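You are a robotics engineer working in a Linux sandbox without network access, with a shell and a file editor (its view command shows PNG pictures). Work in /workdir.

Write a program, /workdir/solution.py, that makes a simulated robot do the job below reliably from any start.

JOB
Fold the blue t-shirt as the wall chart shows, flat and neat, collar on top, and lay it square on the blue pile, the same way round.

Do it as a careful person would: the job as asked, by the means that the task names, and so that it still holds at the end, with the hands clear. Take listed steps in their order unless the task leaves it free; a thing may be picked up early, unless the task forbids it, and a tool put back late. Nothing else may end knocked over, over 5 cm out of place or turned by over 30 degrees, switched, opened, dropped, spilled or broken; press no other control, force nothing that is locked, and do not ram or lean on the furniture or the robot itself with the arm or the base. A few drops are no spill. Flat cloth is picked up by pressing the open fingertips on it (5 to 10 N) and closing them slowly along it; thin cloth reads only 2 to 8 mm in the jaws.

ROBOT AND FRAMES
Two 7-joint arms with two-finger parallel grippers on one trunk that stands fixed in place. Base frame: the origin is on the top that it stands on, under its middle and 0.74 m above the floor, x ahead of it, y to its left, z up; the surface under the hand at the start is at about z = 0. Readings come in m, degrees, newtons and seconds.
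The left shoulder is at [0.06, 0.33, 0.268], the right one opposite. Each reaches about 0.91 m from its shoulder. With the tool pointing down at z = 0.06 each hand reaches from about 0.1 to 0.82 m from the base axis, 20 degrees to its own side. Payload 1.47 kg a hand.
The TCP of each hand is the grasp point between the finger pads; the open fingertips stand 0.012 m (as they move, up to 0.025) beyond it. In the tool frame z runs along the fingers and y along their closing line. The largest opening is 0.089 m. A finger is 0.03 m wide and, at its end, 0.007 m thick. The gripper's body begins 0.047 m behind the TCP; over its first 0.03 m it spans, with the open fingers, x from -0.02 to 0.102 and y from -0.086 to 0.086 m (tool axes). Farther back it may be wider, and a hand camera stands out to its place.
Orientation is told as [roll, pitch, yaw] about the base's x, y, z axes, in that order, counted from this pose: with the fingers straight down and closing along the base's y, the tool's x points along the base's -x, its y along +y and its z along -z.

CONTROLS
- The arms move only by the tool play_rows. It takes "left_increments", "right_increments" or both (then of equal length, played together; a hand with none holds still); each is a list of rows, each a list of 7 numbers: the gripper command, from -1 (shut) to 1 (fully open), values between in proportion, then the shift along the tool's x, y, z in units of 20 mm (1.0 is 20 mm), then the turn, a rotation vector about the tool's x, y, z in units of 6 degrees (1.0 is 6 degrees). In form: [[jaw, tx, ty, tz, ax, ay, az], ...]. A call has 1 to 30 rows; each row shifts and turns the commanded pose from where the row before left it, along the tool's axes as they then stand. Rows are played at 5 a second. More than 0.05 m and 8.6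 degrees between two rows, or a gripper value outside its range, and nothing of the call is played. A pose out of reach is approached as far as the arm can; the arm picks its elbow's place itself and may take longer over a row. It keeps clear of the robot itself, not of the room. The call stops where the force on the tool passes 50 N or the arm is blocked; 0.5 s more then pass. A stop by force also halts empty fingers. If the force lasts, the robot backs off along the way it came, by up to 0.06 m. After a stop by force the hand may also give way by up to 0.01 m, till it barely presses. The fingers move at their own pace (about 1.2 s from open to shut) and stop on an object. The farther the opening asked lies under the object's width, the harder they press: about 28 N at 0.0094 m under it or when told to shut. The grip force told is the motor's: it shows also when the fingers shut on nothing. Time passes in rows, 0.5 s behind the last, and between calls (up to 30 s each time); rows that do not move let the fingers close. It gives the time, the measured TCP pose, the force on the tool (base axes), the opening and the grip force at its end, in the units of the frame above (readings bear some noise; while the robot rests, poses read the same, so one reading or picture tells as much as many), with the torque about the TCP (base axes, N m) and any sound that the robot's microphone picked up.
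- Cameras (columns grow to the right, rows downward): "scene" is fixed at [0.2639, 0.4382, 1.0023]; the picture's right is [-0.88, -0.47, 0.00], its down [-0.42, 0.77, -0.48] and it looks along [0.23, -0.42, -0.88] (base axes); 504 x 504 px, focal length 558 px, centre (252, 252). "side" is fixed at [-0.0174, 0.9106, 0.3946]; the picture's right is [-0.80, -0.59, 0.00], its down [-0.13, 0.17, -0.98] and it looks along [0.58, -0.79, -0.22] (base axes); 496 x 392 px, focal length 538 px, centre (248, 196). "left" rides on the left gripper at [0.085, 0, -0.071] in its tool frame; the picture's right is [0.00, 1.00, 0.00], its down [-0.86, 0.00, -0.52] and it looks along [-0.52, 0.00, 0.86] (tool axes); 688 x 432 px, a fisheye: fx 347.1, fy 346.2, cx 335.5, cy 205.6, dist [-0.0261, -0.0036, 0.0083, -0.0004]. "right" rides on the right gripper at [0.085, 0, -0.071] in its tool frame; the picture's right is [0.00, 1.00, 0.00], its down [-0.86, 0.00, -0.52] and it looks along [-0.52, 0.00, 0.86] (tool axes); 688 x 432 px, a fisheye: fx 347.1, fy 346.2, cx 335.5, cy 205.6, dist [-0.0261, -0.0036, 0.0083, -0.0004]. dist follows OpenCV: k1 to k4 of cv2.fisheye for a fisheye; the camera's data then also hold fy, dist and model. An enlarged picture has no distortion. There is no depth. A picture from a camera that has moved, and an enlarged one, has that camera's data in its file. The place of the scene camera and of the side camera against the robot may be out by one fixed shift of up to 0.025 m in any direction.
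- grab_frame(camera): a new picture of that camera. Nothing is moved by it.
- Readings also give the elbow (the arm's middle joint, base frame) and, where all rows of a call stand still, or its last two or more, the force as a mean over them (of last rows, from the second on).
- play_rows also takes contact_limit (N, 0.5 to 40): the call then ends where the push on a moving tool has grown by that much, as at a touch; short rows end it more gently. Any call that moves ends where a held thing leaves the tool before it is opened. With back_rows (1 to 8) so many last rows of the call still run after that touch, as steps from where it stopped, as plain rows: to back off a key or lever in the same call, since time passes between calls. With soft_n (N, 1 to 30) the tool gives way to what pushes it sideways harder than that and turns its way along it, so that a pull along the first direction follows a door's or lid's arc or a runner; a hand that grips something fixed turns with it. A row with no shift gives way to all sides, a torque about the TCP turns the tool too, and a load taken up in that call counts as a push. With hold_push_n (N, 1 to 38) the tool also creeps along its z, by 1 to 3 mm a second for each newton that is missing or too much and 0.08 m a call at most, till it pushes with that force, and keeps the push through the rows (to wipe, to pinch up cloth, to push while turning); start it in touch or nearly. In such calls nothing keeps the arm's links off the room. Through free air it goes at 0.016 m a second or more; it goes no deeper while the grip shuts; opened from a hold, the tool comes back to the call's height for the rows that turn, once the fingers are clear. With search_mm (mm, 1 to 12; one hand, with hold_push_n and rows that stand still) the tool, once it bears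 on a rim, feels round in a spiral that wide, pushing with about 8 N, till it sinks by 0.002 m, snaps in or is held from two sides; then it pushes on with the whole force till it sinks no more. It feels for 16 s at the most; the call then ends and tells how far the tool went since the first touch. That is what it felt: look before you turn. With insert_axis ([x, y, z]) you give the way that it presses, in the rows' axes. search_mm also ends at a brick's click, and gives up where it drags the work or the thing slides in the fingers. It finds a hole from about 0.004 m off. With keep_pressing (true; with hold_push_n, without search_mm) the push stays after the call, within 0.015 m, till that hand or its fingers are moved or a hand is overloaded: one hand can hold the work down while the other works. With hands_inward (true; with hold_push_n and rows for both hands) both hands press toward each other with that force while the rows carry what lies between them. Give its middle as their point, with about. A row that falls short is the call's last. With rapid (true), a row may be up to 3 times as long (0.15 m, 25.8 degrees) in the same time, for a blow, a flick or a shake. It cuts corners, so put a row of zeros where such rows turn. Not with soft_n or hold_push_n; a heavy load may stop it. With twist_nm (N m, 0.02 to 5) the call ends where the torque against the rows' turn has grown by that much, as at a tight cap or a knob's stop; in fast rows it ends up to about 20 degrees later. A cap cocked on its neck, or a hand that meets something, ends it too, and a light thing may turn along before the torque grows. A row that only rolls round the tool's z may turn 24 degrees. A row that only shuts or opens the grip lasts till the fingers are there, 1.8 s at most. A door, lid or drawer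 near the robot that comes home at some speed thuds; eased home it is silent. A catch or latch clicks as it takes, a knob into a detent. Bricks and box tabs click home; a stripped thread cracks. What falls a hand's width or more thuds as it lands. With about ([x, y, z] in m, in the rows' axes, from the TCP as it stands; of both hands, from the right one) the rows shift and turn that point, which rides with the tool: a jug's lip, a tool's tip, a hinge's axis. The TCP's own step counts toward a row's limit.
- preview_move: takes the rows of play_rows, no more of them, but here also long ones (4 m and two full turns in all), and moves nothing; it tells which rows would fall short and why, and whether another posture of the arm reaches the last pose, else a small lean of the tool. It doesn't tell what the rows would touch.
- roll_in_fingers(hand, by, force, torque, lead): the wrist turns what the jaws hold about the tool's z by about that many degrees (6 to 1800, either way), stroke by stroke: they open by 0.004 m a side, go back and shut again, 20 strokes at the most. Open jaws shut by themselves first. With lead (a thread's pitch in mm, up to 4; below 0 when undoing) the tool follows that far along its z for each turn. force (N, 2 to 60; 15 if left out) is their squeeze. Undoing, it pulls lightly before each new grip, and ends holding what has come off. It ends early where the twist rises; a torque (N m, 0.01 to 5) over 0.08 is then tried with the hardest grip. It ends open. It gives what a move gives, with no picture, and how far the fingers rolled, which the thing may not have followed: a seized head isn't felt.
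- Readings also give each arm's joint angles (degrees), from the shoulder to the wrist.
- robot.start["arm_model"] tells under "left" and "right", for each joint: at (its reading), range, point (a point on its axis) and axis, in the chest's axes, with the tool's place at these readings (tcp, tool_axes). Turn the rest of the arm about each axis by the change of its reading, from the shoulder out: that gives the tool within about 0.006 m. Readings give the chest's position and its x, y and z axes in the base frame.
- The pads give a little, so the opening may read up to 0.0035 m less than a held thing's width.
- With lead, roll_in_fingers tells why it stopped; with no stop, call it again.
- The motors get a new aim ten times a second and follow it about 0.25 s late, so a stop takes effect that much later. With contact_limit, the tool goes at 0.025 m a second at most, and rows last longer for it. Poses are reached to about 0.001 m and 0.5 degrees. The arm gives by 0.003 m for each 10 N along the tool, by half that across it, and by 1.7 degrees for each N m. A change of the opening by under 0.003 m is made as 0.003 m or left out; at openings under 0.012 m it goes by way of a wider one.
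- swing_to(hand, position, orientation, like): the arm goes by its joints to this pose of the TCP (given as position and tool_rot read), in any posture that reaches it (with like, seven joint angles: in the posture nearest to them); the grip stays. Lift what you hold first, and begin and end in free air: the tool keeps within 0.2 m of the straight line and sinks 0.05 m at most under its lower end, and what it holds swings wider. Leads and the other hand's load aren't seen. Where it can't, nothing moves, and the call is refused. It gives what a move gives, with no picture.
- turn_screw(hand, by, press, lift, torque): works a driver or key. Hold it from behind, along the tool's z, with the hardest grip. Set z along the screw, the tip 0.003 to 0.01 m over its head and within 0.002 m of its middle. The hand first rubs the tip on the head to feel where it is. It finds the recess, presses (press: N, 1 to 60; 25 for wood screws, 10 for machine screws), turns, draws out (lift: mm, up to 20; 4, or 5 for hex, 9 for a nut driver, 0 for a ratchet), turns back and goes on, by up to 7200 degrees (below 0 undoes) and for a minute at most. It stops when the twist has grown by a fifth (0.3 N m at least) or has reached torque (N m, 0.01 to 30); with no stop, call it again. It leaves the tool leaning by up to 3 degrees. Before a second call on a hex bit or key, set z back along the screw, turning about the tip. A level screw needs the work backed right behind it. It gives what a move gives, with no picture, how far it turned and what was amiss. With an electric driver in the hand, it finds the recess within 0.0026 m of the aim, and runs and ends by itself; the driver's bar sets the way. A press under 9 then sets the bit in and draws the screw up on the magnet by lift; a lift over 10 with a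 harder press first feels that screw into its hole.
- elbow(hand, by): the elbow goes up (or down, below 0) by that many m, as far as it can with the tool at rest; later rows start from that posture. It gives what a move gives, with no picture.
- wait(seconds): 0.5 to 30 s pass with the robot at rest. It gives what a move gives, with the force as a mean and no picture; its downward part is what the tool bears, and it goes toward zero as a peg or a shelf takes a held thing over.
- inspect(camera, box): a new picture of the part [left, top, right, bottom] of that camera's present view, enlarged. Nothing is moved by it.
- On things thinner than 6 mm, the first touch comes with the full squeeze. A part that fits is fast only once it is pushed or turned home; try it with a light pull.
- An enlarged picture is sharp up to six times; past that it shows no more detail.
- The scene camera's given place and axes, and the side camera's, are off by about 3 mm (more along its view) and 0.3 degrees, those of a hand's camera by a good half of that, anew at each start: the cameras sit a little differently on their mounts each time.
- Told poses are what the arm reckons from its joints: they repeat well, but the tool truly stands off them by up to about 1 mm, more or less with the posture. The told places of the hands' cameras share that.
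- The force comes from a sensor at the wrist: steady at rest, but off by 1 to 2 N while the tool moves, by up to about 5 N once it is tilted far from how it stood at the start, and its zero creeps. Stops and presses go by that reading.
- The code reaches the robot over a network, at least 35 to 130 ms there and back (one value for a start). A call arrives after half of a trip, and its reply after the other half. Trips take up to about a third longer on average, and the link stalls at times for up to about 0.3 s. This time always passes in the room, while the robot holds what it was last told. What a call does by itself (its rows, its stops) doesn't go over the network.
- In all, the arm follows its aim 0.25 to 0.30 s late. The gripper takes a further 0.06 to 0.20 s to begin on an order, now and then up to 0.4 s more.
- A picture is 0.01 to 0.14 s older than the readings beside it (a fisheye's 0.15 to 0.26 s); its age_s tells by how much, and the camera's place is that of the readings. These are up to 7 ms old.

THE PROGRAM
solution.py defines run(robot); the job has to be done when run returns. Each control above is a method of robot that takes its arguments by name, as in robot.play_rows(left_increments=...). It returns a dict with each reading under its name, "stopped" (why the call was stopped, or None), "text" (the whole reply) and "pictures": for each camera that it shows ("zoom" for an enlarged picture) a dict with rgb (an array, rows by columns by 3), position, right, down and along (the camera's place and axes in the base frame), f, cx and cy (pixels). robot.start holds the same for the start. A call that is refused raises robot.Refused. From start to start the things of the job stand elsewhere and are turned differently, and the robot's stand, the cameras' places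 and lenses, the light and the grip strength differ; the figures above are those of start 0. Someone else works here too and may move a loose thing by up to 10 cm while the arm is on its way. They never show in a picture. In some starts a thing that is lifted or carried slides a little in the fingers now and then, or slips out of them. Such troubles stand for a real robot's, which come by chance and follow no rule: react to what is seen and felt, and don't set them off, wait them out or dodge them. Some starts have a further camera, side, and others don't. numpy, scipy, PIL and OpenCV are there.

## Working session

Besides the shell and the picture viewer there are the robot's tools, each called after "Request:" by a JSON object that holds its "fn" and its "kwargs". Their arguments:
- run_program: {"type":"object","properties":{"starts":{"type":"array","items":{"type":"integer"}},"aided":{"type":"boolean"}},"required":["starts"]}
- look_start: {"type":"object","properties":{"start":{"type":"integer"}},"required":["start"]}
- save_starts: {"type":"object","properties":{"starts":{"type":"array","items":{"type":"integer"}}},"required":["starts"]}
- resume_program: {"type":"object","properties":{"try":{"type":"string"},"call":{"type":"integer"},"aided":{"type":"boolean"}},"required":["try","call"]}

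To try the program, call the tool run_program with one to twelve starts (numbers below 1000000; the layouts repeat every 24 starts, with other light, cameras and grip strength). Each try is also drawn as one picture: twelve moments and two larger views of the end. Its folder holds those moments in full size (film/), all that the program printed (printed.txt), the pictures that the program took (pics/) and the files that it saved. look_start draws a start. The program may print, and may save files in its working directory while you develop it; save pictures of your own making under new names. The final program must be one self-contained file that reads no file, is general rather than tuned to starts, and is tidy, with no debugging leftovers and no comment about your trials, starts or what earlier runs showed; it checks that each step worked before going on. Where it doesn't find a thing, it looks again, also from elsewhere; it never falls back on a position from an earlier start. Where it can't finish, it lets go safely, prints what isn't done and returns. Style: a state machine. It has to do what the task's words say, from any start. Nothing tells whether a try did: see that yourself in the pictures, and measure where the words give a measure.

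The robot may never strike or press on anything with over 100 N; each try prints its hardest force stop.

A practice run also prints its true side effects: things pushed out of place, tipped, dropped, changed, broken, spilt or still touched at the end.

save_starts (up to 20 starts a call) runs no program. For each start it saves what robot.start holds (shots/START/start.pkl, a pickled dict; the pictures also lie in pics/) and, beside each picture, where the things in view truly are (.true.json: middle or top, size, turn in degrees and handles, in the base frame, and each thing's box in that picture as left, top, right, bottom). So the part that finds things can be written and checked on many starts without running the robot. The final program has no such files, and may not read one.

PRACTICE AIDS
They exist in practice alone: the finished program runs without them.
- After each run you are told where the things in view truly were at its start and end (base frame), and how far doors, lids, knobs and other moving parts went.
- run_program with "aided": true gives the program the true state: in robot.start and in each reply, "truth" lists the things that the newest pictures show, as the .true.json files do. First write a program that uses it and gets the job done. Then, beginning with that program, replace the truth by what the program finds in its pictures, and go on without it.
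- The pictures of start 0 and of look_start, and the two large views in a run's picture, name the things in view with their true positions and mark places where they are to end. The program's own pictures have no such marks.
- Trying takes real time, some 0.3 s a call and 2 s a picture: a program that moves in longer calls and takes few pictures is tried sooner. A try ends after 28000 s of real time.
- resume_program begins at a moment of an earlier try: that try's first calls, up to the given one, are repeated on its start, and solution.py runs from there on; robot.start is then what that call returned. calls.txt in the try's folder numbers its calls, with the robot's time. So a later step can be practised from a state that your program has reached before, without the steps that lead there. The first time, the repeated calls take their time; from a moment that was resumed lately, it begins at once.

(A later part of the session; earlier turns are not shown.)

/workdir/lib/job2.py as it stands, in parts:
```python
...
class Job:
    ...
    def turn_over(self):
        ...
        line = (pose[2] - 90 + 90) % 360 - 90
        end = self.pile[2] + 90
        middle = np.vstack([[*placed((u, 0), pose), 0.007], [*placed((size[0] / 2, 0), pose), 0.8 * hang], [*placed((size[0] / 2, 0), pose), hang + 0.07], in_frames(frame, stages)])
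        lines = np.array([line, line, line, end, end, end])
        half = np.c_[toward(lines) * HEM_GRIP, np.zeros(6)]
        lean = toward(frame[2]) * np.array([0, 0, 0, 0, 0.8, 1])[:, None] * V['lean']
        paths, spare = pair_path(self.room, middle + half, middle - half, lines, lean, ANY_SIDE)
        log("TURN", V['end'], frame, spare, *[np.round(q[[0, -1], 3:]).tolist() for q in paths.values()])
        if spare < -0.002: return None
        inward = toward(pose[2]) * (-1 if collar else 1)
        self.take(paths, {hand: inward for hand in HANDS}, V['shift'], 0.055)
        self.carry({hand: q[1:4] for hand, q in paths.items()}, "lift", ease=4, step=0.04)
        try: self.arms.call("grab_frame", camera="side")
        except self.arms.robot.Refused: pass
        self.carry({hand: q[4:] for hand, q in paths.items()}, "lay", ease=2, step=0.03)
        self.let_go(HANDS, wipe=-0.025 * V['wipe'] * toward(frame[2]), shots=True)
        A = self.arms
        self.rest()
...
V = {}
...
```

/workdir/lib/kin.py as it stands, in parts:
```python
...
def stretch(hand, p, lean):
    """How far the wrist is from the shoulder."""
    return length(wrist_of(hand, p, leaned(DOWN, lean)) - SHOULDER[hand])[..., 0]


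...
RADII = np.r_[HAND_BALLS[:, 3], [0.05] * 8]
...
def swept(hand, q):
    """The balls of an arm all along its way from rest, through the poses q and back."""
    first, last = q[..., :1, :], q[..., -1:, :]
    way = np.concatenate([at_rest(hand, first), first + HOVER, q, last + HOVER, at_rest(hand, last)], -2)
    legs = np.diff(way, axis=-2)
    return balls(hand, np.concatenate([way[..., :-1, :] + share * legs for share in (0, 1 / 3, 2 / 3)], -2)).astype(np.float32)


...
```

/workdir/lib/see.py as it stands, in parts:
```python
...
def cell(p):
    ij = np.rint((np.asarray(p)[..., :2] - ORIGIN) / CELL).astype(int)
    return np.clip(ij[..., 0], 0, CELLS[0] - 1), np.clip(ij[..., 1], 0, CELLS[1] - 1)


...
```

```bash
cd /workdir; cat lib/see.py lib/shirt.py lib/pile.py; cat lib/dev.py lib/mock.py t6.py t.py lib/build.sh
```

```text
CELL = 0.002
ORIGIN = np.array([0.0, -0.55])
CELLS = (430, 650)
GRID = np.moveaxis(np.mgrid[:CELLS[0], :CELLS[1]], 0, -1) * CELL + ORIGIN
FINGER_ROW = 246


def cell(p):
    ij = np.rint((np.asarray(p)[..., :2] - ORIGIN) / CELL).astype(int)
    return np.clip(ij[..., 0], 0, CELLS[0] - 1), np.clip(ij[..., 1], 0, CELLS[1] - 1)


def turned(pts, deg):
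    c, s = np.cos(np.radians(deg)), np.sin(np.radians(deg))
    pts = np.asarray(pts, float)
    return np.stack([pts[..., 0] * c - pts[..., 1] * s, pts[..., 0] * s + pts[..., 1] * c], -1)


def placed(pts, pose):
    """Points of a frame (x, y, heading) in the base frame."""
    return turned(pts, pose[2]) + np.asarray(pose[:2])


def local(pts, pose):
    return turned(np.asarray(pts) - np.asarray(pose[:2]), -pose[2])


def distance_to(mask):
    return cv2.distanceTransform((~mask).astype(np.uint8), cv2.DIST_L2, 5) * CELL


def signed_distance(mask):
    return distance_to(mask) - distance_to(~mask)


def grown(mask, by):
    return distance_to(mask) <= by


def shrunk(mask, by):
    return distance_to(~mask) > by


def pieces(mask):
    """The connected parts of a mask, largest first."""
    _, labels, stats, _ = cv2.connectedComponentsWithStats(mask.astype(np.uint8))
    return [labels == k + 1 for k in np.argsort(-stats[1:, 4])[:12]]


def area(mask):
    return float(mask.sum()) * CELL**2


class View:
    """Hand camera pictures laid on a level plane and sorted by colour."""

    def __init__(self, pictures, z=0.003):
        self.pictures = pictures
        self.rgb = np.zeros((*CELLS, 3), np.float32)
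        best = np.zeros(CELLS)
        for c in pictures:
            uv = project(c, np.dstack([GRID, np.full(CELLS, z)])).astype(np.float32)
            room = np.minimum(np.minimum(uv[..., 1] - 2, FINGER_ROW - uv[..., 1]), np.minimum(uv[..., 0], c["rgb"].shape[1] - uv[..., 0]) - 2)
            top = cv2.remap(np.ascontiguousarray(c["rgb"]), uv[..., 0], uv[..., 1], cv2.INTER_LINEAR)
            self.rgb[room > best] = top[room > best]
            best = np.maximum(best, room)
        self.seen = best > 0
        r, g, b = np.moveaxis(cv2.GaussianBlur(self.rgb, (0, 0), 0.6), -1, 0)
        navy = cv2.morphologyEx(((b > 1.35 * g + 2) & (b > 1.6 * r + 2)).astype(np.uint8), cv2.MORPH_CLOSE, np.ones((3, 3))) > 0
        core = shrunk(navy, 0.006)
        around = distance_to(core)
        warm, green, light = np.log((r + 4) / (b + 4)), np.log((g + 4) / np.sqrt((r + 4) * (b + 4))), np.log(g + 4)
        ring = self.seen & (around > 0.025) & (around < 0.08) & (GRID[..., 0] > 0.12)
        warm, green, light = (v - np.median(v[ring if ring.any() else self.seen]) for v in (warm, green, light))
        gold = (warm > 0.33) & (green > 0.06) & (light > -0.9) & (around < 0.045)
        self.cloth = ndimage.binary_opening(ndimage.binary_fill_holes(ndimage.binary_closing(navy | gold, iterations=2)))
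        self.gold = gold & self.cloth
        self.red = (r > 1.7 * g + 15) & self.cloth
        self.ink = self.cloth & ~navy & shrunk(self.cloth, 0.005) | self.gold
        warm, green = (cv2.GaussianBlur(v, (0, 0), 1.3) for v in (warm, green))
        glare = np.clip((self.rgb[..., 0] - 190) / 400, 0, None)
        self.bare = self.seen & (warm > -0.11 - glare) & (warm < 0.28) & (np.abs(green) < 0.07) & (light > -1.1)


class Room:
    """Distances to the tall things round the work and to all things, and the lean that keeps a hand off the tall ones."""

    def __init__(self, view, blue):
        floor = view.bare | grown(blue, 0.014)
        floor = cv2.morphologyEx(floor.astype(np.uint8), cv2.MORPH_CLOSE, np.ones((2, 2))) > 0
        floor = pieces(shrunk(floor, 0.004))[0]
        taken = ~grown(floor, 0.004)
        taken = grown(shrunk(taken, 0.003), 0.003)
        from_base = np.min([length(GRID - SHOULDER[hand][:2])[..., 0] for hand in HANDS], 0)
        tall = np.any([piece for piece in pieces(taken) if area(piece) > 0.03], 0) & (GRID[..., 0] > 0.08) & (from_base > 0.11)
        tall |= length(GRID)[..., 0] < MAST_RADIUS
        self.from_tall = signed_distance(tall)
        self.from_any = signed_distance(taken | tall | (from_base < BASE_RADIUS) | (GRID[..., 0] < 0.03))
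        slope = np.stack(np.gradient(ndimage.gaussian_filter(self.from_tall, 5), CELL), -1)
        self.shy = -slope * np.clip((0.1 - self.from_tall) * 400, 0, 28)[..., None]


FLIP = np.array([1, -1])
LENGTH, BODY = 0.436, 0.157
FOLDED = np.array([0.226, 0.185])
HEM, ARMPIT, CUFF, SLEEVE, SEAM = np.array([(0, BODY), (0.255, 0.16), (0.243, 0.196), (0.321, 0.246), (0.393, 0.139)])
HALF = np.array([(0, 0), HEM, ARMPIT, CUFF, SLEEVE, (0.36, 0.195), SEAM, (0.422, 0.066), (LENGTH, 0.052), (0.425, 0.03), (0.421, 0)])
WHOLE = np.vstack([HALF[::-1] * FLIP, HALF[1:]])
WORD = np.array([0.282, 0.0])


def resample(pts, step, closed=False):
    pts = np.vstack([pts, pts[:1]]) if closed else np.asarray(pts)
    s = np.r_[0, np.cumsum(np.linalg.norm(np.diff(pts, axis=0), axis=1))]
    t = np.linspace(0, s[-1], int(s[-1] / step) + 1, endpoint=not closed)
    return np.stack([np.interp(t, s, pts[:, k]) for k in (0, 1)], -1)


def normals(pts, span):
    """Outward normals of a closed rim that runs anticlockwise."""
    d = np.roll(pts, -span, 0) - np.roll(pts, span, 0)
    return turned(d / (length(d) + 1e-12), -90)


def filled(polygon):
    mask = np.zeros(CELLS, np.uint8)
    cv2.fillPoly(mask, [np.rint((np.asarray(polygon) - ORIGIN) / CELL).astype(np.int32)[:, ::-1]], 1)
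    return mask > 0


def rectangle(size):
    return np.array([(-1, -1), (1, -1), (1, 1), (-1, 1)]) * np.asarray(size) / 2


class Pattern:
    """The rim of a flat shape, in its own frame."""

    def __init__(self, polygon):
        self.polygon = np.asarray(polygon, float)[::-1] if cv2.contourArea(np.float32(polygon), True) < 0 else np.asarray(polygon, float)
        self.pts = resample(self.polygon, 0.008, closed=True)
        self.normal = normals(self.pts, 1)
        self.outside = distance_to(filled(self.polygon + [0.2, 0.1]))

    def beyond(self, pts):
        return self.outside[cell(pts + [0.2, 0.1])]


class Outline:
    """The rim of a patch of cloth, and fits of patterns to it."""

    def __init__(self, mask):
        self.mask = mask
        rim = max(cv2.findContours(mask.astype(np.uint8), cv2.RETR_EXTERNAL, cv2.CHAIN_APPROX_NONE)[0], key=len)[:, 0, ::-1]
        rim = ndimage.gaussian_filter1d(rim * CELL + ORIGIN, 1.0, axis=0, mode="wrap")
        if cv2.contourArea(np.float32(rim), True) < 0:
            rim = rim[::-1]
        self.pts = resample(rim, CELL, closed=True)
        self.normal = normals(self.pts, 4)
        self.pts += self.normal * CELL / 2
        index = np.full(CELLS, -1)
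        index[cell(self.pts)] = np.arange(len(self.pts))
        self.nearest = index[tuple(ndimage.distance_transform_edt(index < 0, return_distances=False, return_indices=True))]
        self.area = area(mask)
        self.middle = GRID[mask].mean(0)
        self.inside = GRID[::8, ::8][mask[::8, ::8]]

    def gaps(self, pts, nrm):
        k = self.nearest[cell(pts)]
        return k, np.linalg.norm(self.pts[k] - pts, axis=-1), np.sum(self.normal[k] * nrm, -1)

    def match(self, pattern, poses, slack=0.009):
        """How well each point of a pattern's rim lies on this rim, from 0 to 1."""
        poses = np.asarray(poses)[..., None, :]
        _, d, agree = self.gaps(turned(pattern.pts, poses[..., 2]) + poses[..., :2], turned(pattern.normal, poses[..., 2]))
        return np.clip((agree - 0.6) / 0.3, 0, 1) / (1 + (d / slack) ** 3)

    def score(self, pattern, poses, slack=0.009):
        poses = np.asarray(poses)
        spill = pattern.beyond(turned(self.inside - poses[..., None, :2], -poses[..., 2:]))
        return self.match(pattern, poses, slack).mean(-1) - np.minimum(spill / 0.03, 1).mean(-1)

    def settle(self, pattern, pose, part=slice(None)):
        """Slide a pattern, or a part of it, from pose onto the rim."""
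        pose = np.array(pose, float)
        for reach in (0.025, 0.02, 0.015, 0.012, 0.01, 0.01):
            p, n = placed(pattern.pts[part], pose), turned(pattern.normal[part], pose[2])
            k, d, agree = self.gaps(p, n)
            w = (agree > 0.75) / (1 + (d / reach) ** 2) ** 2
            mid = p.mean(0)
            J = np.column_stack([n, np.sum(turned(p - mid, 90) * n, 1)])
            x = np.linalg.solve(J.T @ (J * w[:, None]) + np.diag([0.1, 0.1, 0.001]), J.T @ (w * np.sum((self.pts[k] - p) * n, 1)))
            pose = np.array([*(mid + turned(pose[:2] - mid, np.degrees(x[2])) + x[:2]), wrap(pose[2] + np.degrees(x[2]))])
        return pose

    def find(self, pattern):
        """Fits of a pattern anywhere on the rim, as score and pose, the best first."""
        p, n = self.pts[::5], self.normal[::5]
        a, m = pattern.pts[::9], pattern.normal[::9]
        turn = np.degrees(np.arctan2(n[:, 1], n[:, 0])[:, None] - np.arctan2(m[:, 1], m[:, 0])).ravel()
        poses = np.c_[np.repeat(p, len(a), 0) - turned(np.tile(a, (len(p), 1)), turn), turn]
        poses = poses[pattern.beyond(turned(self.middle - poses[:, :2], -poses[:, 2])) == 0]
        poses = poses[np.argsort(-self.score(pattern, poses, 0.016))]
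        fits = []
        while len(poses) and len(fits) < 10:
            pose = self.settle(pattern, poses[0])
            fits.append((float(self.score(pattern, pose)), pose))
            poses = poses[(np.abs(wrap(poses[:, 2] - poses[0, 2])) > 12) | (length(poses[:, :2] - poses[0, :2])[:, 0] > 0.05)]
        return sorted(fits, key=lambda fit: -fit[0])


SHIRT = Pattern(WHOLE[1:])


PRINT_ON_PILE = np.array([-0.037, 0.004])


def prints(view):
    """Poses of the whole chest prints in view: the middle of the gold word, heading for the red star."""
    found = []
    for piece in pieces(grown(view.gold, 0.008)):
        word = GRID[piece & view.gold]
        if not 0.0017 < len(word) * CELL**2 < 0.0042:
            continue
        middle = word.mean(0)
        star = GRID[view.red]
        star = star[np.abs(length(star - middle)[:, 0] - 0.042) < 0.016]
        if len(star) > 30:
            short = np.linalg.eigh(np.cov(word.T))[1][:, 0]
            found.append(np.array([*middle, heading(short * np.sign(short @ (star.mean(0) - middle)))]))
    return found


def find_pile(view, last=None):
    best = None
    for pose in prints(view):
        pose[:2] = placed(-PRINT_ON_PILE, pose)
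        inside, around = (filled(placed(rectangle(FOLDED + more), pose)) for more in (-0.03, 0.09))
        score = view.cloth[inside].mean() - view.cloth[around & ~grown(inside, 0.035)].mean()
        if last is not None:
            score += 1 - np.linalg.norm(pose[:2] - last[:2]) / 0.12
        if score > 0.6 and (best is None or score > best[0]):
            best = score, pose
    return last if best is None else best[1]


def shadow_of(pose, height, eye):
    """The cells of a view from eye that a folded shirt of this height hides."""
    foot = placed(rectangle(FOLDED + 0.026), pose)
    top = eye[:2] + (foot - eye[:2]) * eye[2] / (eye[2] - height)
    return filled(cv2.convexHull(np.vstack([foot, top]).astype(np.float32))[:, 0])
import json,pickle,sys,glob,os
for _f in ('head','see','shirt','pile','kin','arms'): exec(open(f'/workdir/lib/{_f}.py').read())
from lib.mont import mont
def load(f):
    f=f.replace('.png','').replace('.json','')
    c=json.load(open(f+'.json')); c['rgb']=cv2.imread(f+'.png')[...,::-1].copy(); return c
def start(s): return pickle.load(open(f'/workdir/shots/{s}/start.pkl','rb'))
def truth(s): return json.load(open(f'/workdir/shots/{s}/pics/000_scene.true.json'))['things']
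def show(im,box=(0.0,0.85,-0.5,0.7),k=1.0,marks=(),text=None):
    """grid image -> display (up=+x,left=+y), bgr"""
    i0,j0=cell(np.array([box[0],box[2]])); i1,j1=cell(np.array([box[1],box[3]]))
    o=cv2.resize(np.ascontiguousarray(np.clip(im,0,255).astype(np.uint8)[i0:i1,j0:j1][::-1,::-1,::-1]),None,fx=k,fy=k,interpolation=cv2.INTER_CUBIC if k>=1 else cv2.INTER_AREA)
    for pts,col in marks:
        for p in np.atleast_2d(pts):
            cv2.circle(o,(int(((j1-1)-(p[1]-ORIGIN[1])/CELL+.5)*k),int(((i1-1)-(p[0]-ORIGIN[0])/CELL+.5)*k)),(0 if k<1.2 else 1) if np.ndim(pts)>1 else 3,col,-1)
    for n,t in enumerate((text or '').split('\n')): cv2.putText(o,t,(3,14+15*n),0,0.45,(0,0,255),1)
    return o
SURVEYS=[0,1,2,4,6,8,11,16,19,20,21,22]
def survey(s):
    if s not in SURVEYS: return [load(f) for f in looks(f'008_start{s}')[0]]
    return [load(f'/workdir/runs/007_start{s}/pics/{n}') for n in ('005_left','008_left','006_right','009_right')]
import re,ast
def looks(run):
    fs=sorted(glob.glob(f'/workdir/runs/{run}/pics/*_left.json')+glob.glob(f'/workdir/runs/{run}/pics/*_right.json'))
    hi=[f for f in fs if not os.path.basename(f).startswith('000') and json.load(open(f))['position'][2]>0.4]
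    return [(hi[i],hi[i+1]) for i in range(0,len(hi)-1,2)]
def looklines(run):
    out=[]
    for l in open(f'/workdir/runs/{run}/log.txt'):
        if l.startswith('LOOK'):
            m=re.search(r'(\[\[.*\]\]) (\[.*\]) (\S+) (\S+)',l)
            out.append((np.array(ast.literal_eval(m[1])),np.array(ast.literal_eval(m[2])),float(m[3])) if m else None)
    return out
def bright(rgb,g=0.6): return 255*(np.clip(rgb,0,255)/255)**g
"""kinematic mock: perfect arms, synthetic pictures; scripted shirt shapes"""
import numpy as np, cv2, json, sys, importlib.util
from scipy.spatial.transform import Rotation as Rot
from lib import dev as D
class Mock:
    class Refused(Exception): pass
    def __init__(s, n, shapes):
        s.start=D.start(n); s.start['truth']=D.truth(n); s.shapes=shapes; s.k=-1; s.t=0; s.n=n
        s.p={h:np.array(s.start[h+'_position'],float) for h in D.HANDS}
        s.R={h:Rot.from_euler('xyz',s.start[h+'_tool_rot'],degrees=True).as_matrix()@np.diag([-1.,1,-1]) for h in D.HANDS}
        s.j7={h:s.start[h+'_joint angles'][6] for h in D.HANDS}; s.w={h:.0888 for h in D.HANDS}
        v=D.View(D.survey(n)[:2]); s.bg=v.rgb.copy(); s.bare=np.median(v.rgb[v.bare],0); s.sv=D.survey(n)
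        T=[t for t in D.truth(n) if t['name']=='blue t-shirt'][0]; s.heap=D.length(D.GRID-T['centre'][:2])[...,0]<0.135
        s.dropped=[]
    def tw(s,h):
        R=s.R[h]; lean=D.unit(R[:2,2])*np.degrees(np.arctan2(np.hypot(*R[:2,2]),-R[2,2])); return D.heading(D.leaned(R[:,0],-lean))-D.heading(s.p[h]-0.25*R[:,2]-D.SHOULDER[h])
    def rep(s):
        r={'time':s.t,'stopped':None,'text':''}
        for h in D.HANDS:
            r[h+'_position']=s.p[h].tolist(); r[h+'_tool_rot']=Rot.from_matrix(s.R[h]@np.diag([-1.,1,-1])).as_euler('xyz',degrees=True).tolist()
            r[h+'_opening']=max(s.w[h],.003); r[h+'_joint angles']=[0,0,0,0,0,0,s.j7[h]]; r[h+'_wrist_force']=[0,0,0]
        return r
    def play_rows(s,**kw):
        n=set(); opened=[]
        for h in D.HANDS:
            rows=kw.get(h+'_increments')
            if rows is None: continue
            json.dumps(rows); n.add(len(rows)); assert 1<=len(rows)<=30
            for r in rows:
                r=np.array(r); assert -1<=r[0]<=1 and np.linalg.norm(r[1:4])*.02<=.05,r
                assert np.linalg.norm(r[4:])*6<=(24 if not r[1:6].any() else 8.6),r
                a=s.tw(h); s.p[h]=s.p[h]+s.R[h]@r[1:4]*.02; s.R[h]=s.R[h]@Rot.from_rotvec(r[4:]*6,degrees=True).as_matrix()
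                s.j7[h]+=D.SIDE[h]*D.wrap(s.tw(h)-a)
                pass
                w=(r[0]+1)/2*.0888
                if s.w[h]<.001<w: opened.append(h)
                s.w[h]=w
        assert len(n)==1; s.t+=n.pop()*.2+.6
        if opened: s.k+=1; s.dropped=[s.p[h][:2].copy() for h in opened]
        return s.rep()
    def swing_to(s,**kw): return s.rep()
    def grab_frame(s,camera):
        if camera=='side': raise s.Refused()
        h=camera; c=dict(s.sv[0]); R=s.R[h]; c.update(position=s.p[h]+R@[.085,0,-.071],right=R@[0,1,0],down=R@[-.856,0,-.517],along=R@[-.517,0,.856])
        top=s.bg.copy()
        if s.k>=0:
            top[s.heap]=s.bare; top[D.filled(s.shapes(s))]=(25,35,90)
        u,v=np.meshgrid(np.arange(688.),np.arange(432.)); x=(u-c['cx'])/c['f']; y=(v-c['cy'])/c['fy']; rd=np.hypot(x,y); th=rd.copy()
        for _ in range(4): th=rd/np.polyval([*c['dist'][::-1],1],th**2)
        d=np.stack([x*np.sin(th)/(rd+1e-9),y*np.sin(th)/(rd+1e-9),np.cos(th)],-1)@np.array([c['right'],c['down'],c['along']])
        P=c['position']+d*(-c['position'][2]/np.minimum(d[...,2:],-1e-3)); ij=((P[...,:2]-D.ORIGIN)/D.CELL).astype(np.float32)
        c['rgb']=cv2.remap(top.astype(np.uint8),ij[...,1],ij[...,0],cv2.INTER_LINEAR)
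        return dict(s.rep(),pictures={h:c})
def program():
    spec=importlib.util.spec_from_file_location('sol','/workdir/solution.py'); m=importlib.util.module_from_spec(spec); spec.loader.exec_module(m); return m
import sys,os,time
from lib.mock import *
from lib.dev import *
data={(d['run'][9:],d['n']):d for d in pickle.load(open('v/data8.pkl','rb'))}
def rim(key): return Outline(data[key]['mask']).pts
def test(n):
    P=program(); jobs=[]
    init=P.Job.__init__
    def grab(self,r): init(self,r); jobs.append(self)
    P.Job.__init__=grab
    cache={}
    def shapes(M):
        j=jobs[0]; last=j.done[-1]
        if M.k in cache: return cache[M.k]
        if hasattr(j,'stage'): return j.stage
        if last=='string': 
            fr=j._frame; poly=placed([(-0.02,-0.02),(0.25,-0.07),(0.44,-0.03),(0.46,0.0),(0.25,0.07),(-0.02,0.02)],fr)
        elif last=='spread':
            fr=j._frame; h=Hold(np.array([0.02,0.14]),np.array([0.32,-0.225])); q=h(resample(WHOLE,0.01)); q[:,0]=np.maximum(q[:,0]*(1 if q[:,0].max()>-q[:,0].min() else -1),0)
            h.sense*=1; q=h(resample(WHOLE,0.01)); 
            if h(np.array([[LENGTH,0]]))[0,0]<0: q[:,0]*=-1
            q[:,0]=np.maximum(q[:,0],-0.01); poly=placed(q*[1,1 if n%2 else -1],fr)
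        else:
            poly=placed(TUCKED if last=='hem' else np.minimum(WHOLE,[0.33,1]) if last=='top' else WHOLE,j._exp[0])
        cache[M.k]=poly; return poly
    Hold,TUCKED=P.Hold,P.TUCKED
    look=P.Job.look
    def mylook(self,over=(0.34,0.18)):
        fr=sys._getframe(1)
        if 'frame' in fr.f_locals: self._frame=fr.f_locals['frame']
        if 'expected' in fr.f_back.f_locals: self._exp=fr.f_back.f_locals['expected']
        if fr.f_code.co_name=='fold_sides': self.stage=placed(np.clip(WHOLE,[-1,-0.0925 if fr.f_locals['s']==-1 else -0.205],[1,0.0925]),self.pose)
        if fr.f_code.co_name=='fold_hem': self.stage=placed(np.clip(WHOLE,[0.21,-0.0925],[1,0.0925]),self.pose)
        look(self,over)
        if hasattr(self,'_exp') and self._exp[1] and self.done[-1]!='spread':
            self.view.gold=filled(placed(rectangle([.05,.09])+WORD,self._exp[0])); self.view.ink|=self.view.gold
    P.Job.look=mylook
    if os.path.exists('log.txt'): os.remove('log.txt')
    t=time.time(); M=Mock(n,shapes); P.run(M)
    print('=====',n,round(time.time()-t),'s',round(M.t),'sim')
    L=[l for l in open('log.txt') if not l.startswith(('#','LOOK','PACK','END','MEASURE'))]
    if len(sys.argv)==2: print(''.join(l[:200].rstrip()+'\n' for l in L[:45]))
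    else:
        out=[]
        for l in L:
            w=l.split(); g=re.findall(r'\[[^\]]*\]',l)
            if w[0]=='STRING': out.append('str')
            elif w[0]=='RELAY': out.append(w[1]+' '+' '.join(g[2:4]).replace('0.','.'))
            elif w[0]=='FOLD': out.append(w[1]+re.search(r'\]\] (-?\d\.\d\d\d)',l+' ]] 0.000')[1])
            elif w[0]=='TURN': out.append('TURN '+re.search(r'\] (\S{5,6})',l)[1])
            elif w[0] in('Traceback','SLIPPED'): out.append(''.join(L[-4:]))
        print(re.sub(' +',' ',' | '.join(out[:14])))
for n in sys.argv[1:]: test(int(n))
from lib.dev import *
def strip(run,k=0.85):
    ims=[]
    acts=[l for l in open(f'runs/{run}/log.txt') if l.startswith(('STRING','RELAY'))]
    for n,(pair,T) in enumerate(zip(looks(run),looklines(run))):
        v=View([load(f) for f in pair])
        marks=[(T[0][0],(0,0,255)),(T[0][1],(0,0,255)),(T[0][2],(0,255,0)),(T[0][3],(0,255,0)),(T[1],(0,255,255))]
        a=acts[n].split()[:2] if n<len(acts) else []
        if n<len(acts):
            g=[np.array(x.split(),float) for x in re.findall(r'\[([^\]]*)\]',acts[n])]
            marks+=[(p,(255,255,255)) for p in g[:1 if a[0]=='STRING' else 2]]
        ims.append(show(bright(v.rgb),box=(0.05,0.76,-0.2,0.55),k=k,marks=marks,text=f'{run[4:]} {T[2]} '+' '.join(a)))
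    return ims
if __name__=='__main__':
    for name,ss in (('a',(3,18,12)),('b',(13,23,9)),('c',(17,7,14,5))):
        ims=[]
        for s in ss: ims+=strip(f'008_start{s}')
        mont(ims,f'v/s8{name}.png',6,ims[0].shape[0])
#!/bin/bash
cd /workdir; cat lib/head.py lib/see.py lib/shirt.py lib/pile.py lib/kin.py lib/arms.py "$@" > solution.py; python3 -m py_compile solution.py && date
```

```bash
cd /workdir; python3 - <<'E'
s=open('lib/job2.py').read()
s=s.replace("""        if spare < -0.002: return None
""","""        if spare < -0.004:
            if V.get('swapped'): return None
            V.update(swapped=1, end='fold' if collar else 'collar')
            return self.turn_over
""")
open('lib/job2.py','w').write(s)
E
lib/build.sh lib/job2.py; python3 t6.py 3 9 12 18 2>&1 | cut -c1-420
```

```text
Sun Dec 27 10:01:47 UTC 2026
===== 3 5 s 207 sim
str | spread [ .68 .13 18. ] [.023 .025] | top [ .64 .23 19. ] [.024 .024 .04 ] | hem [ .58 .33 22. ] [.04 .016 .018 .039] | side20.035 | side20.039 | hem0.014 | TURN -0.016 | TURN -0.002
===== 9 6 s 240 sim
str | spread [.24 .11 . ] [.04 .03] | top [ .44 .27 25. ] [.039 .03 .04 ] | hem [ .62 .03 16. ] [.028 .03 .031 .049] | side0.039 | side0.039 | side0.040 | side0.038 | hem0.016 | TURN -0.003
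===== 12 5 s 226 sim
str | spread [ .58 .13 18. ] [.04 .03] | top [ .6 .11 18. ] [.031 .03 .04 ] | hem [ .56 .15 16. ] [.025 .03 .025 .057] | side0.040 | side0.040 | side0.040 | side0.039 | hem0.025 | TURN -0.002
===== 18 5 s 208 sim
str | spread [.24 .11 . ] [.04 .03] | top [ .36 .21 -8. ] [.037 .03 .032] | hem [ .62 .07 18. ] [.029 .03 .039 .091] | side20.027 | side20.033 | hem0.039 | TURN -0.026 | TURN 0.0173
```

```bash
cd /workdir; python3 t6.py 9 2>&1 | grep -E "TURN|FOLD hem" | cut -c1-300; python3 t6.py 3 2>&1 | grep -E "TURN" | cut -c1-300; cat > t7.py <<'E'
import sys,runpy
from lib.mock import *
import lib.mock as M
orig=M.program
def prog():
    P=orig(); pp=P.pair_path
    def spy(room,l,r,line,lean=P.UPRIGHT,sides=(0,180)):
        paths,spare=pp(room,l,r,line,lean,sides)
        if sys._getframe(1).f_code.co_name=='turn_over':
            print('spare',spare); 
            cv={}
            for h,q in paths.items():
                print(h,np.round(q,2).tolist()); print('  stretch',P.stretch(h,q[:,:3],q[:,4:]).round(3))
                cv[h]=P.swept(h,q)
                ends=cv[h][...,:7,:]
                print('  tall',(room.from_tall[P.cell(ends)]-P.RADII[:7]).min())
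            a,b=cv['left'],cv['right']
            d=np.linalg.norm(a[:,:,None]-b[:,None],axis=-1)-(P.RADII[:,None]+P.RADII)
            print('  apart',d.min(),np.unravel_index(d.argmin(),d.shape),d.shape)
        return paths,spare
    P.pair_path=spy; return P
M.program=prog
runpy.run_path('t6.py',run_name='x')
E
python3 t7.py 9 3 | cut -c1-330
```

```text
FOLD hem ['left', 'right'] [[0.016, 0.065], [0.016, -0.065]] [[0.398, 0.065], [0.398, -0.065]] 0.016279271760684357 [[70.0, 0.0, 0.0], [70.0, -1.0, 4.0]] [[-20.0, 0.0, 0.0], [-20.0, 28.0, -10.0]]
TURN collar [  0.412  -0.222 203.087] -0.003129615147278581 [[-20.0, -5.0, -13.0], [23.0, -22.0, -25.0]] [[-20.0, 5.0, 13.0], [23.0, -33.0, 1.0]]
TURN fold [ 0.236 -0.225 30.24 ] -0.016516669550666246 [[-50.0, 0.0, 0.0], [-60.0, 26.0, 15.0]] [[-50.0, 0.0, 0.0], [-60.0, -7.0, 7.0]]
TURN collar [  0.361  -0.152 210.24 ] -0.00245867232841095 [[40.0, -13.0, -29.0], [30.0, -19.0, -27.0]] [[40.0, -9.0, 11.0], [30.0, -33.0, -3.0]]
spare -0.003129615147278581
left [[0.29, 0.22, 0.01, -19.95, -4.78, -13.16], [0.36, 0.19, 0.14, -19.95, -4.78, -13.16], [0.36, 0.19, 0.25, -19.95, -4.78, -13.16], [0.19, -0.24, 0.24, 23.09, 5.49, -12.88], [0.35, -0.18, 0.1, 23.09, -16.59, -22.29], [0.39, -0.16, 0.06, 23.09, -22.11, -24.64]]
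  stretch [0.185 0.292 0.355 0.501 0.475 0.497]
  tall 0.08909457623958587
right [[0.25, 0.1, 0.01, -19.95, 4.78, 13.16], [0.31, 0.07, 0.14, -19.95, 4.78, 13.16], [0.31, 0.07, 0.25, -19.95, 4.78, 13.16], [0.25, -0.36, 0.24, 23.09, -4.54, -10.85], [0.4, -0.3, 0.1, 23.09, -27.57, 3.47], [0.44, -0.28, 0.06, 23.09, -33.09, 1.11]]
  stretch [0.325 0.359 0.408 0.281 0.415 0.471]
  tall -0.0026310032159090058
  apart 0.004565223693847653 (np.int64(22), np.int64(1), np.int64(2)) (27, 14, 14)
===== 9 6 s 240 sim
str | spread [.24 .11 . ] [.04 .03] | top [ .44 .27 25. ] [.039 .03 .04 ] | hem [ .62 .03 16. ] [.028 .03 .031 .049] | side0.039 | side0.039 | side0.040 | side0.038 | hem0.016 | TURN -0.003
spare -0.016516669550666246
left [[0.37, 0.24, 0.01, -50.4, 0.0, 0.0], [0.31, 0.19, 0.16, -50.4, 0.0, 0.0], [0.31, 0.19, 0.26, -50.4, 0.0, 0.0], [0.4, -0.06, 0.25, -59.76, 0.0, 0.0], [0.24, -0.15, 0.09, -59.76, 20.73, 12.09], [0.2, -0.17, 0.06, -59.76, 25.92, 15.11]]
  stretch [0.248 0.264 0.342 0.509 0.474 0.497]
  tall 0.01599999964237213
right [[0.45, 0.14, 0.01, -50.4, 0.0, 0.0], [0.39, 0.09, 0.16, -50.4, 0.0, 0.0], [0.39, 0.09, 0.26, -50.4, 0.0, 0.0], [0.46, -0.17, 0.25, -59.76, 0.0, 0.0], [0.3, -0.26, 0.09, -59.76, 1.49, 6.64], [0.27, -0.28, 0.06, -59.76, -7.19, 7.38]]
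  stretch [0.54  0.484 0.531 0.443 0.188 0.183]
  tall 0.006181400090456007
  apart -0.004219539821147922 (np.int64(23), np.int64(3), np.int64(1)) (27, 14, 14)
spare -0.00245867232841095
left [[0.25, 0.14, 0.01, 39.6, -12.65, -28.64], [0.31, 0.19, 0.14, 39.6, 8.92, -10.79], [0.31, 0.19, 0.25, 39.6, 8.92, -10.79], [0.15, -0.2, 0.24, 30.24, 7.05, -12.09], [0.29, -0.12, 0.1, 30.24, -13.68, -24.18], [0.33, -0.1, 0.06, 30.24, -18.87, -27.2]]
  stretch [0.182 0.195 0.275 0.46  0.377 0.39 ]
  tall 0.025513184070587155
right [[0.34, 0.04, 0.01, 39.6, -8.92, 10.79], [0.39, 0.09, 0.14, 39.6, -8.92, 10.79], [0.39, 0.09, 0.25, 39.6, -8.92, 10.79], [0.21, -0.31, 0.24, 30.24, -5.69, 8.68], [0.36, -0.23, 0.1, 30.24, -27.78, 0.01], [0.39, -0.21, 0.06, 30.24, -32.97, -3.01]]
  stretch [0.377 0.468 0.509 0.272 0.386 0.443]
  tall -0.0022434052824974043
  apart 0.035689659059047696 (np.int64(5), np.int64(1), np.int64(2)) (27, 14, 14)
===== 3 5 s 207 sim
str | spread [ .68 .13 18. ] [.023 .025] | top [ .64 .23 19. ] [.024 .024 .04 ] | hem [ .58 .33 22. ] [.04 .016 .018 .039] | side20.035 | side20.039 | hem0.014 | TURN -0.016 | TURN -0.002
```

```bash
cd /workdir; sed -i 's/if spare < -0.004:/if spare < (-0.03 if V.get("swapped") else -0.012):/' lib/job2.py; lib/build.sh lib/job2.py
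```

```text
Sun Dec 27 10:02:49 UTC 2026
```

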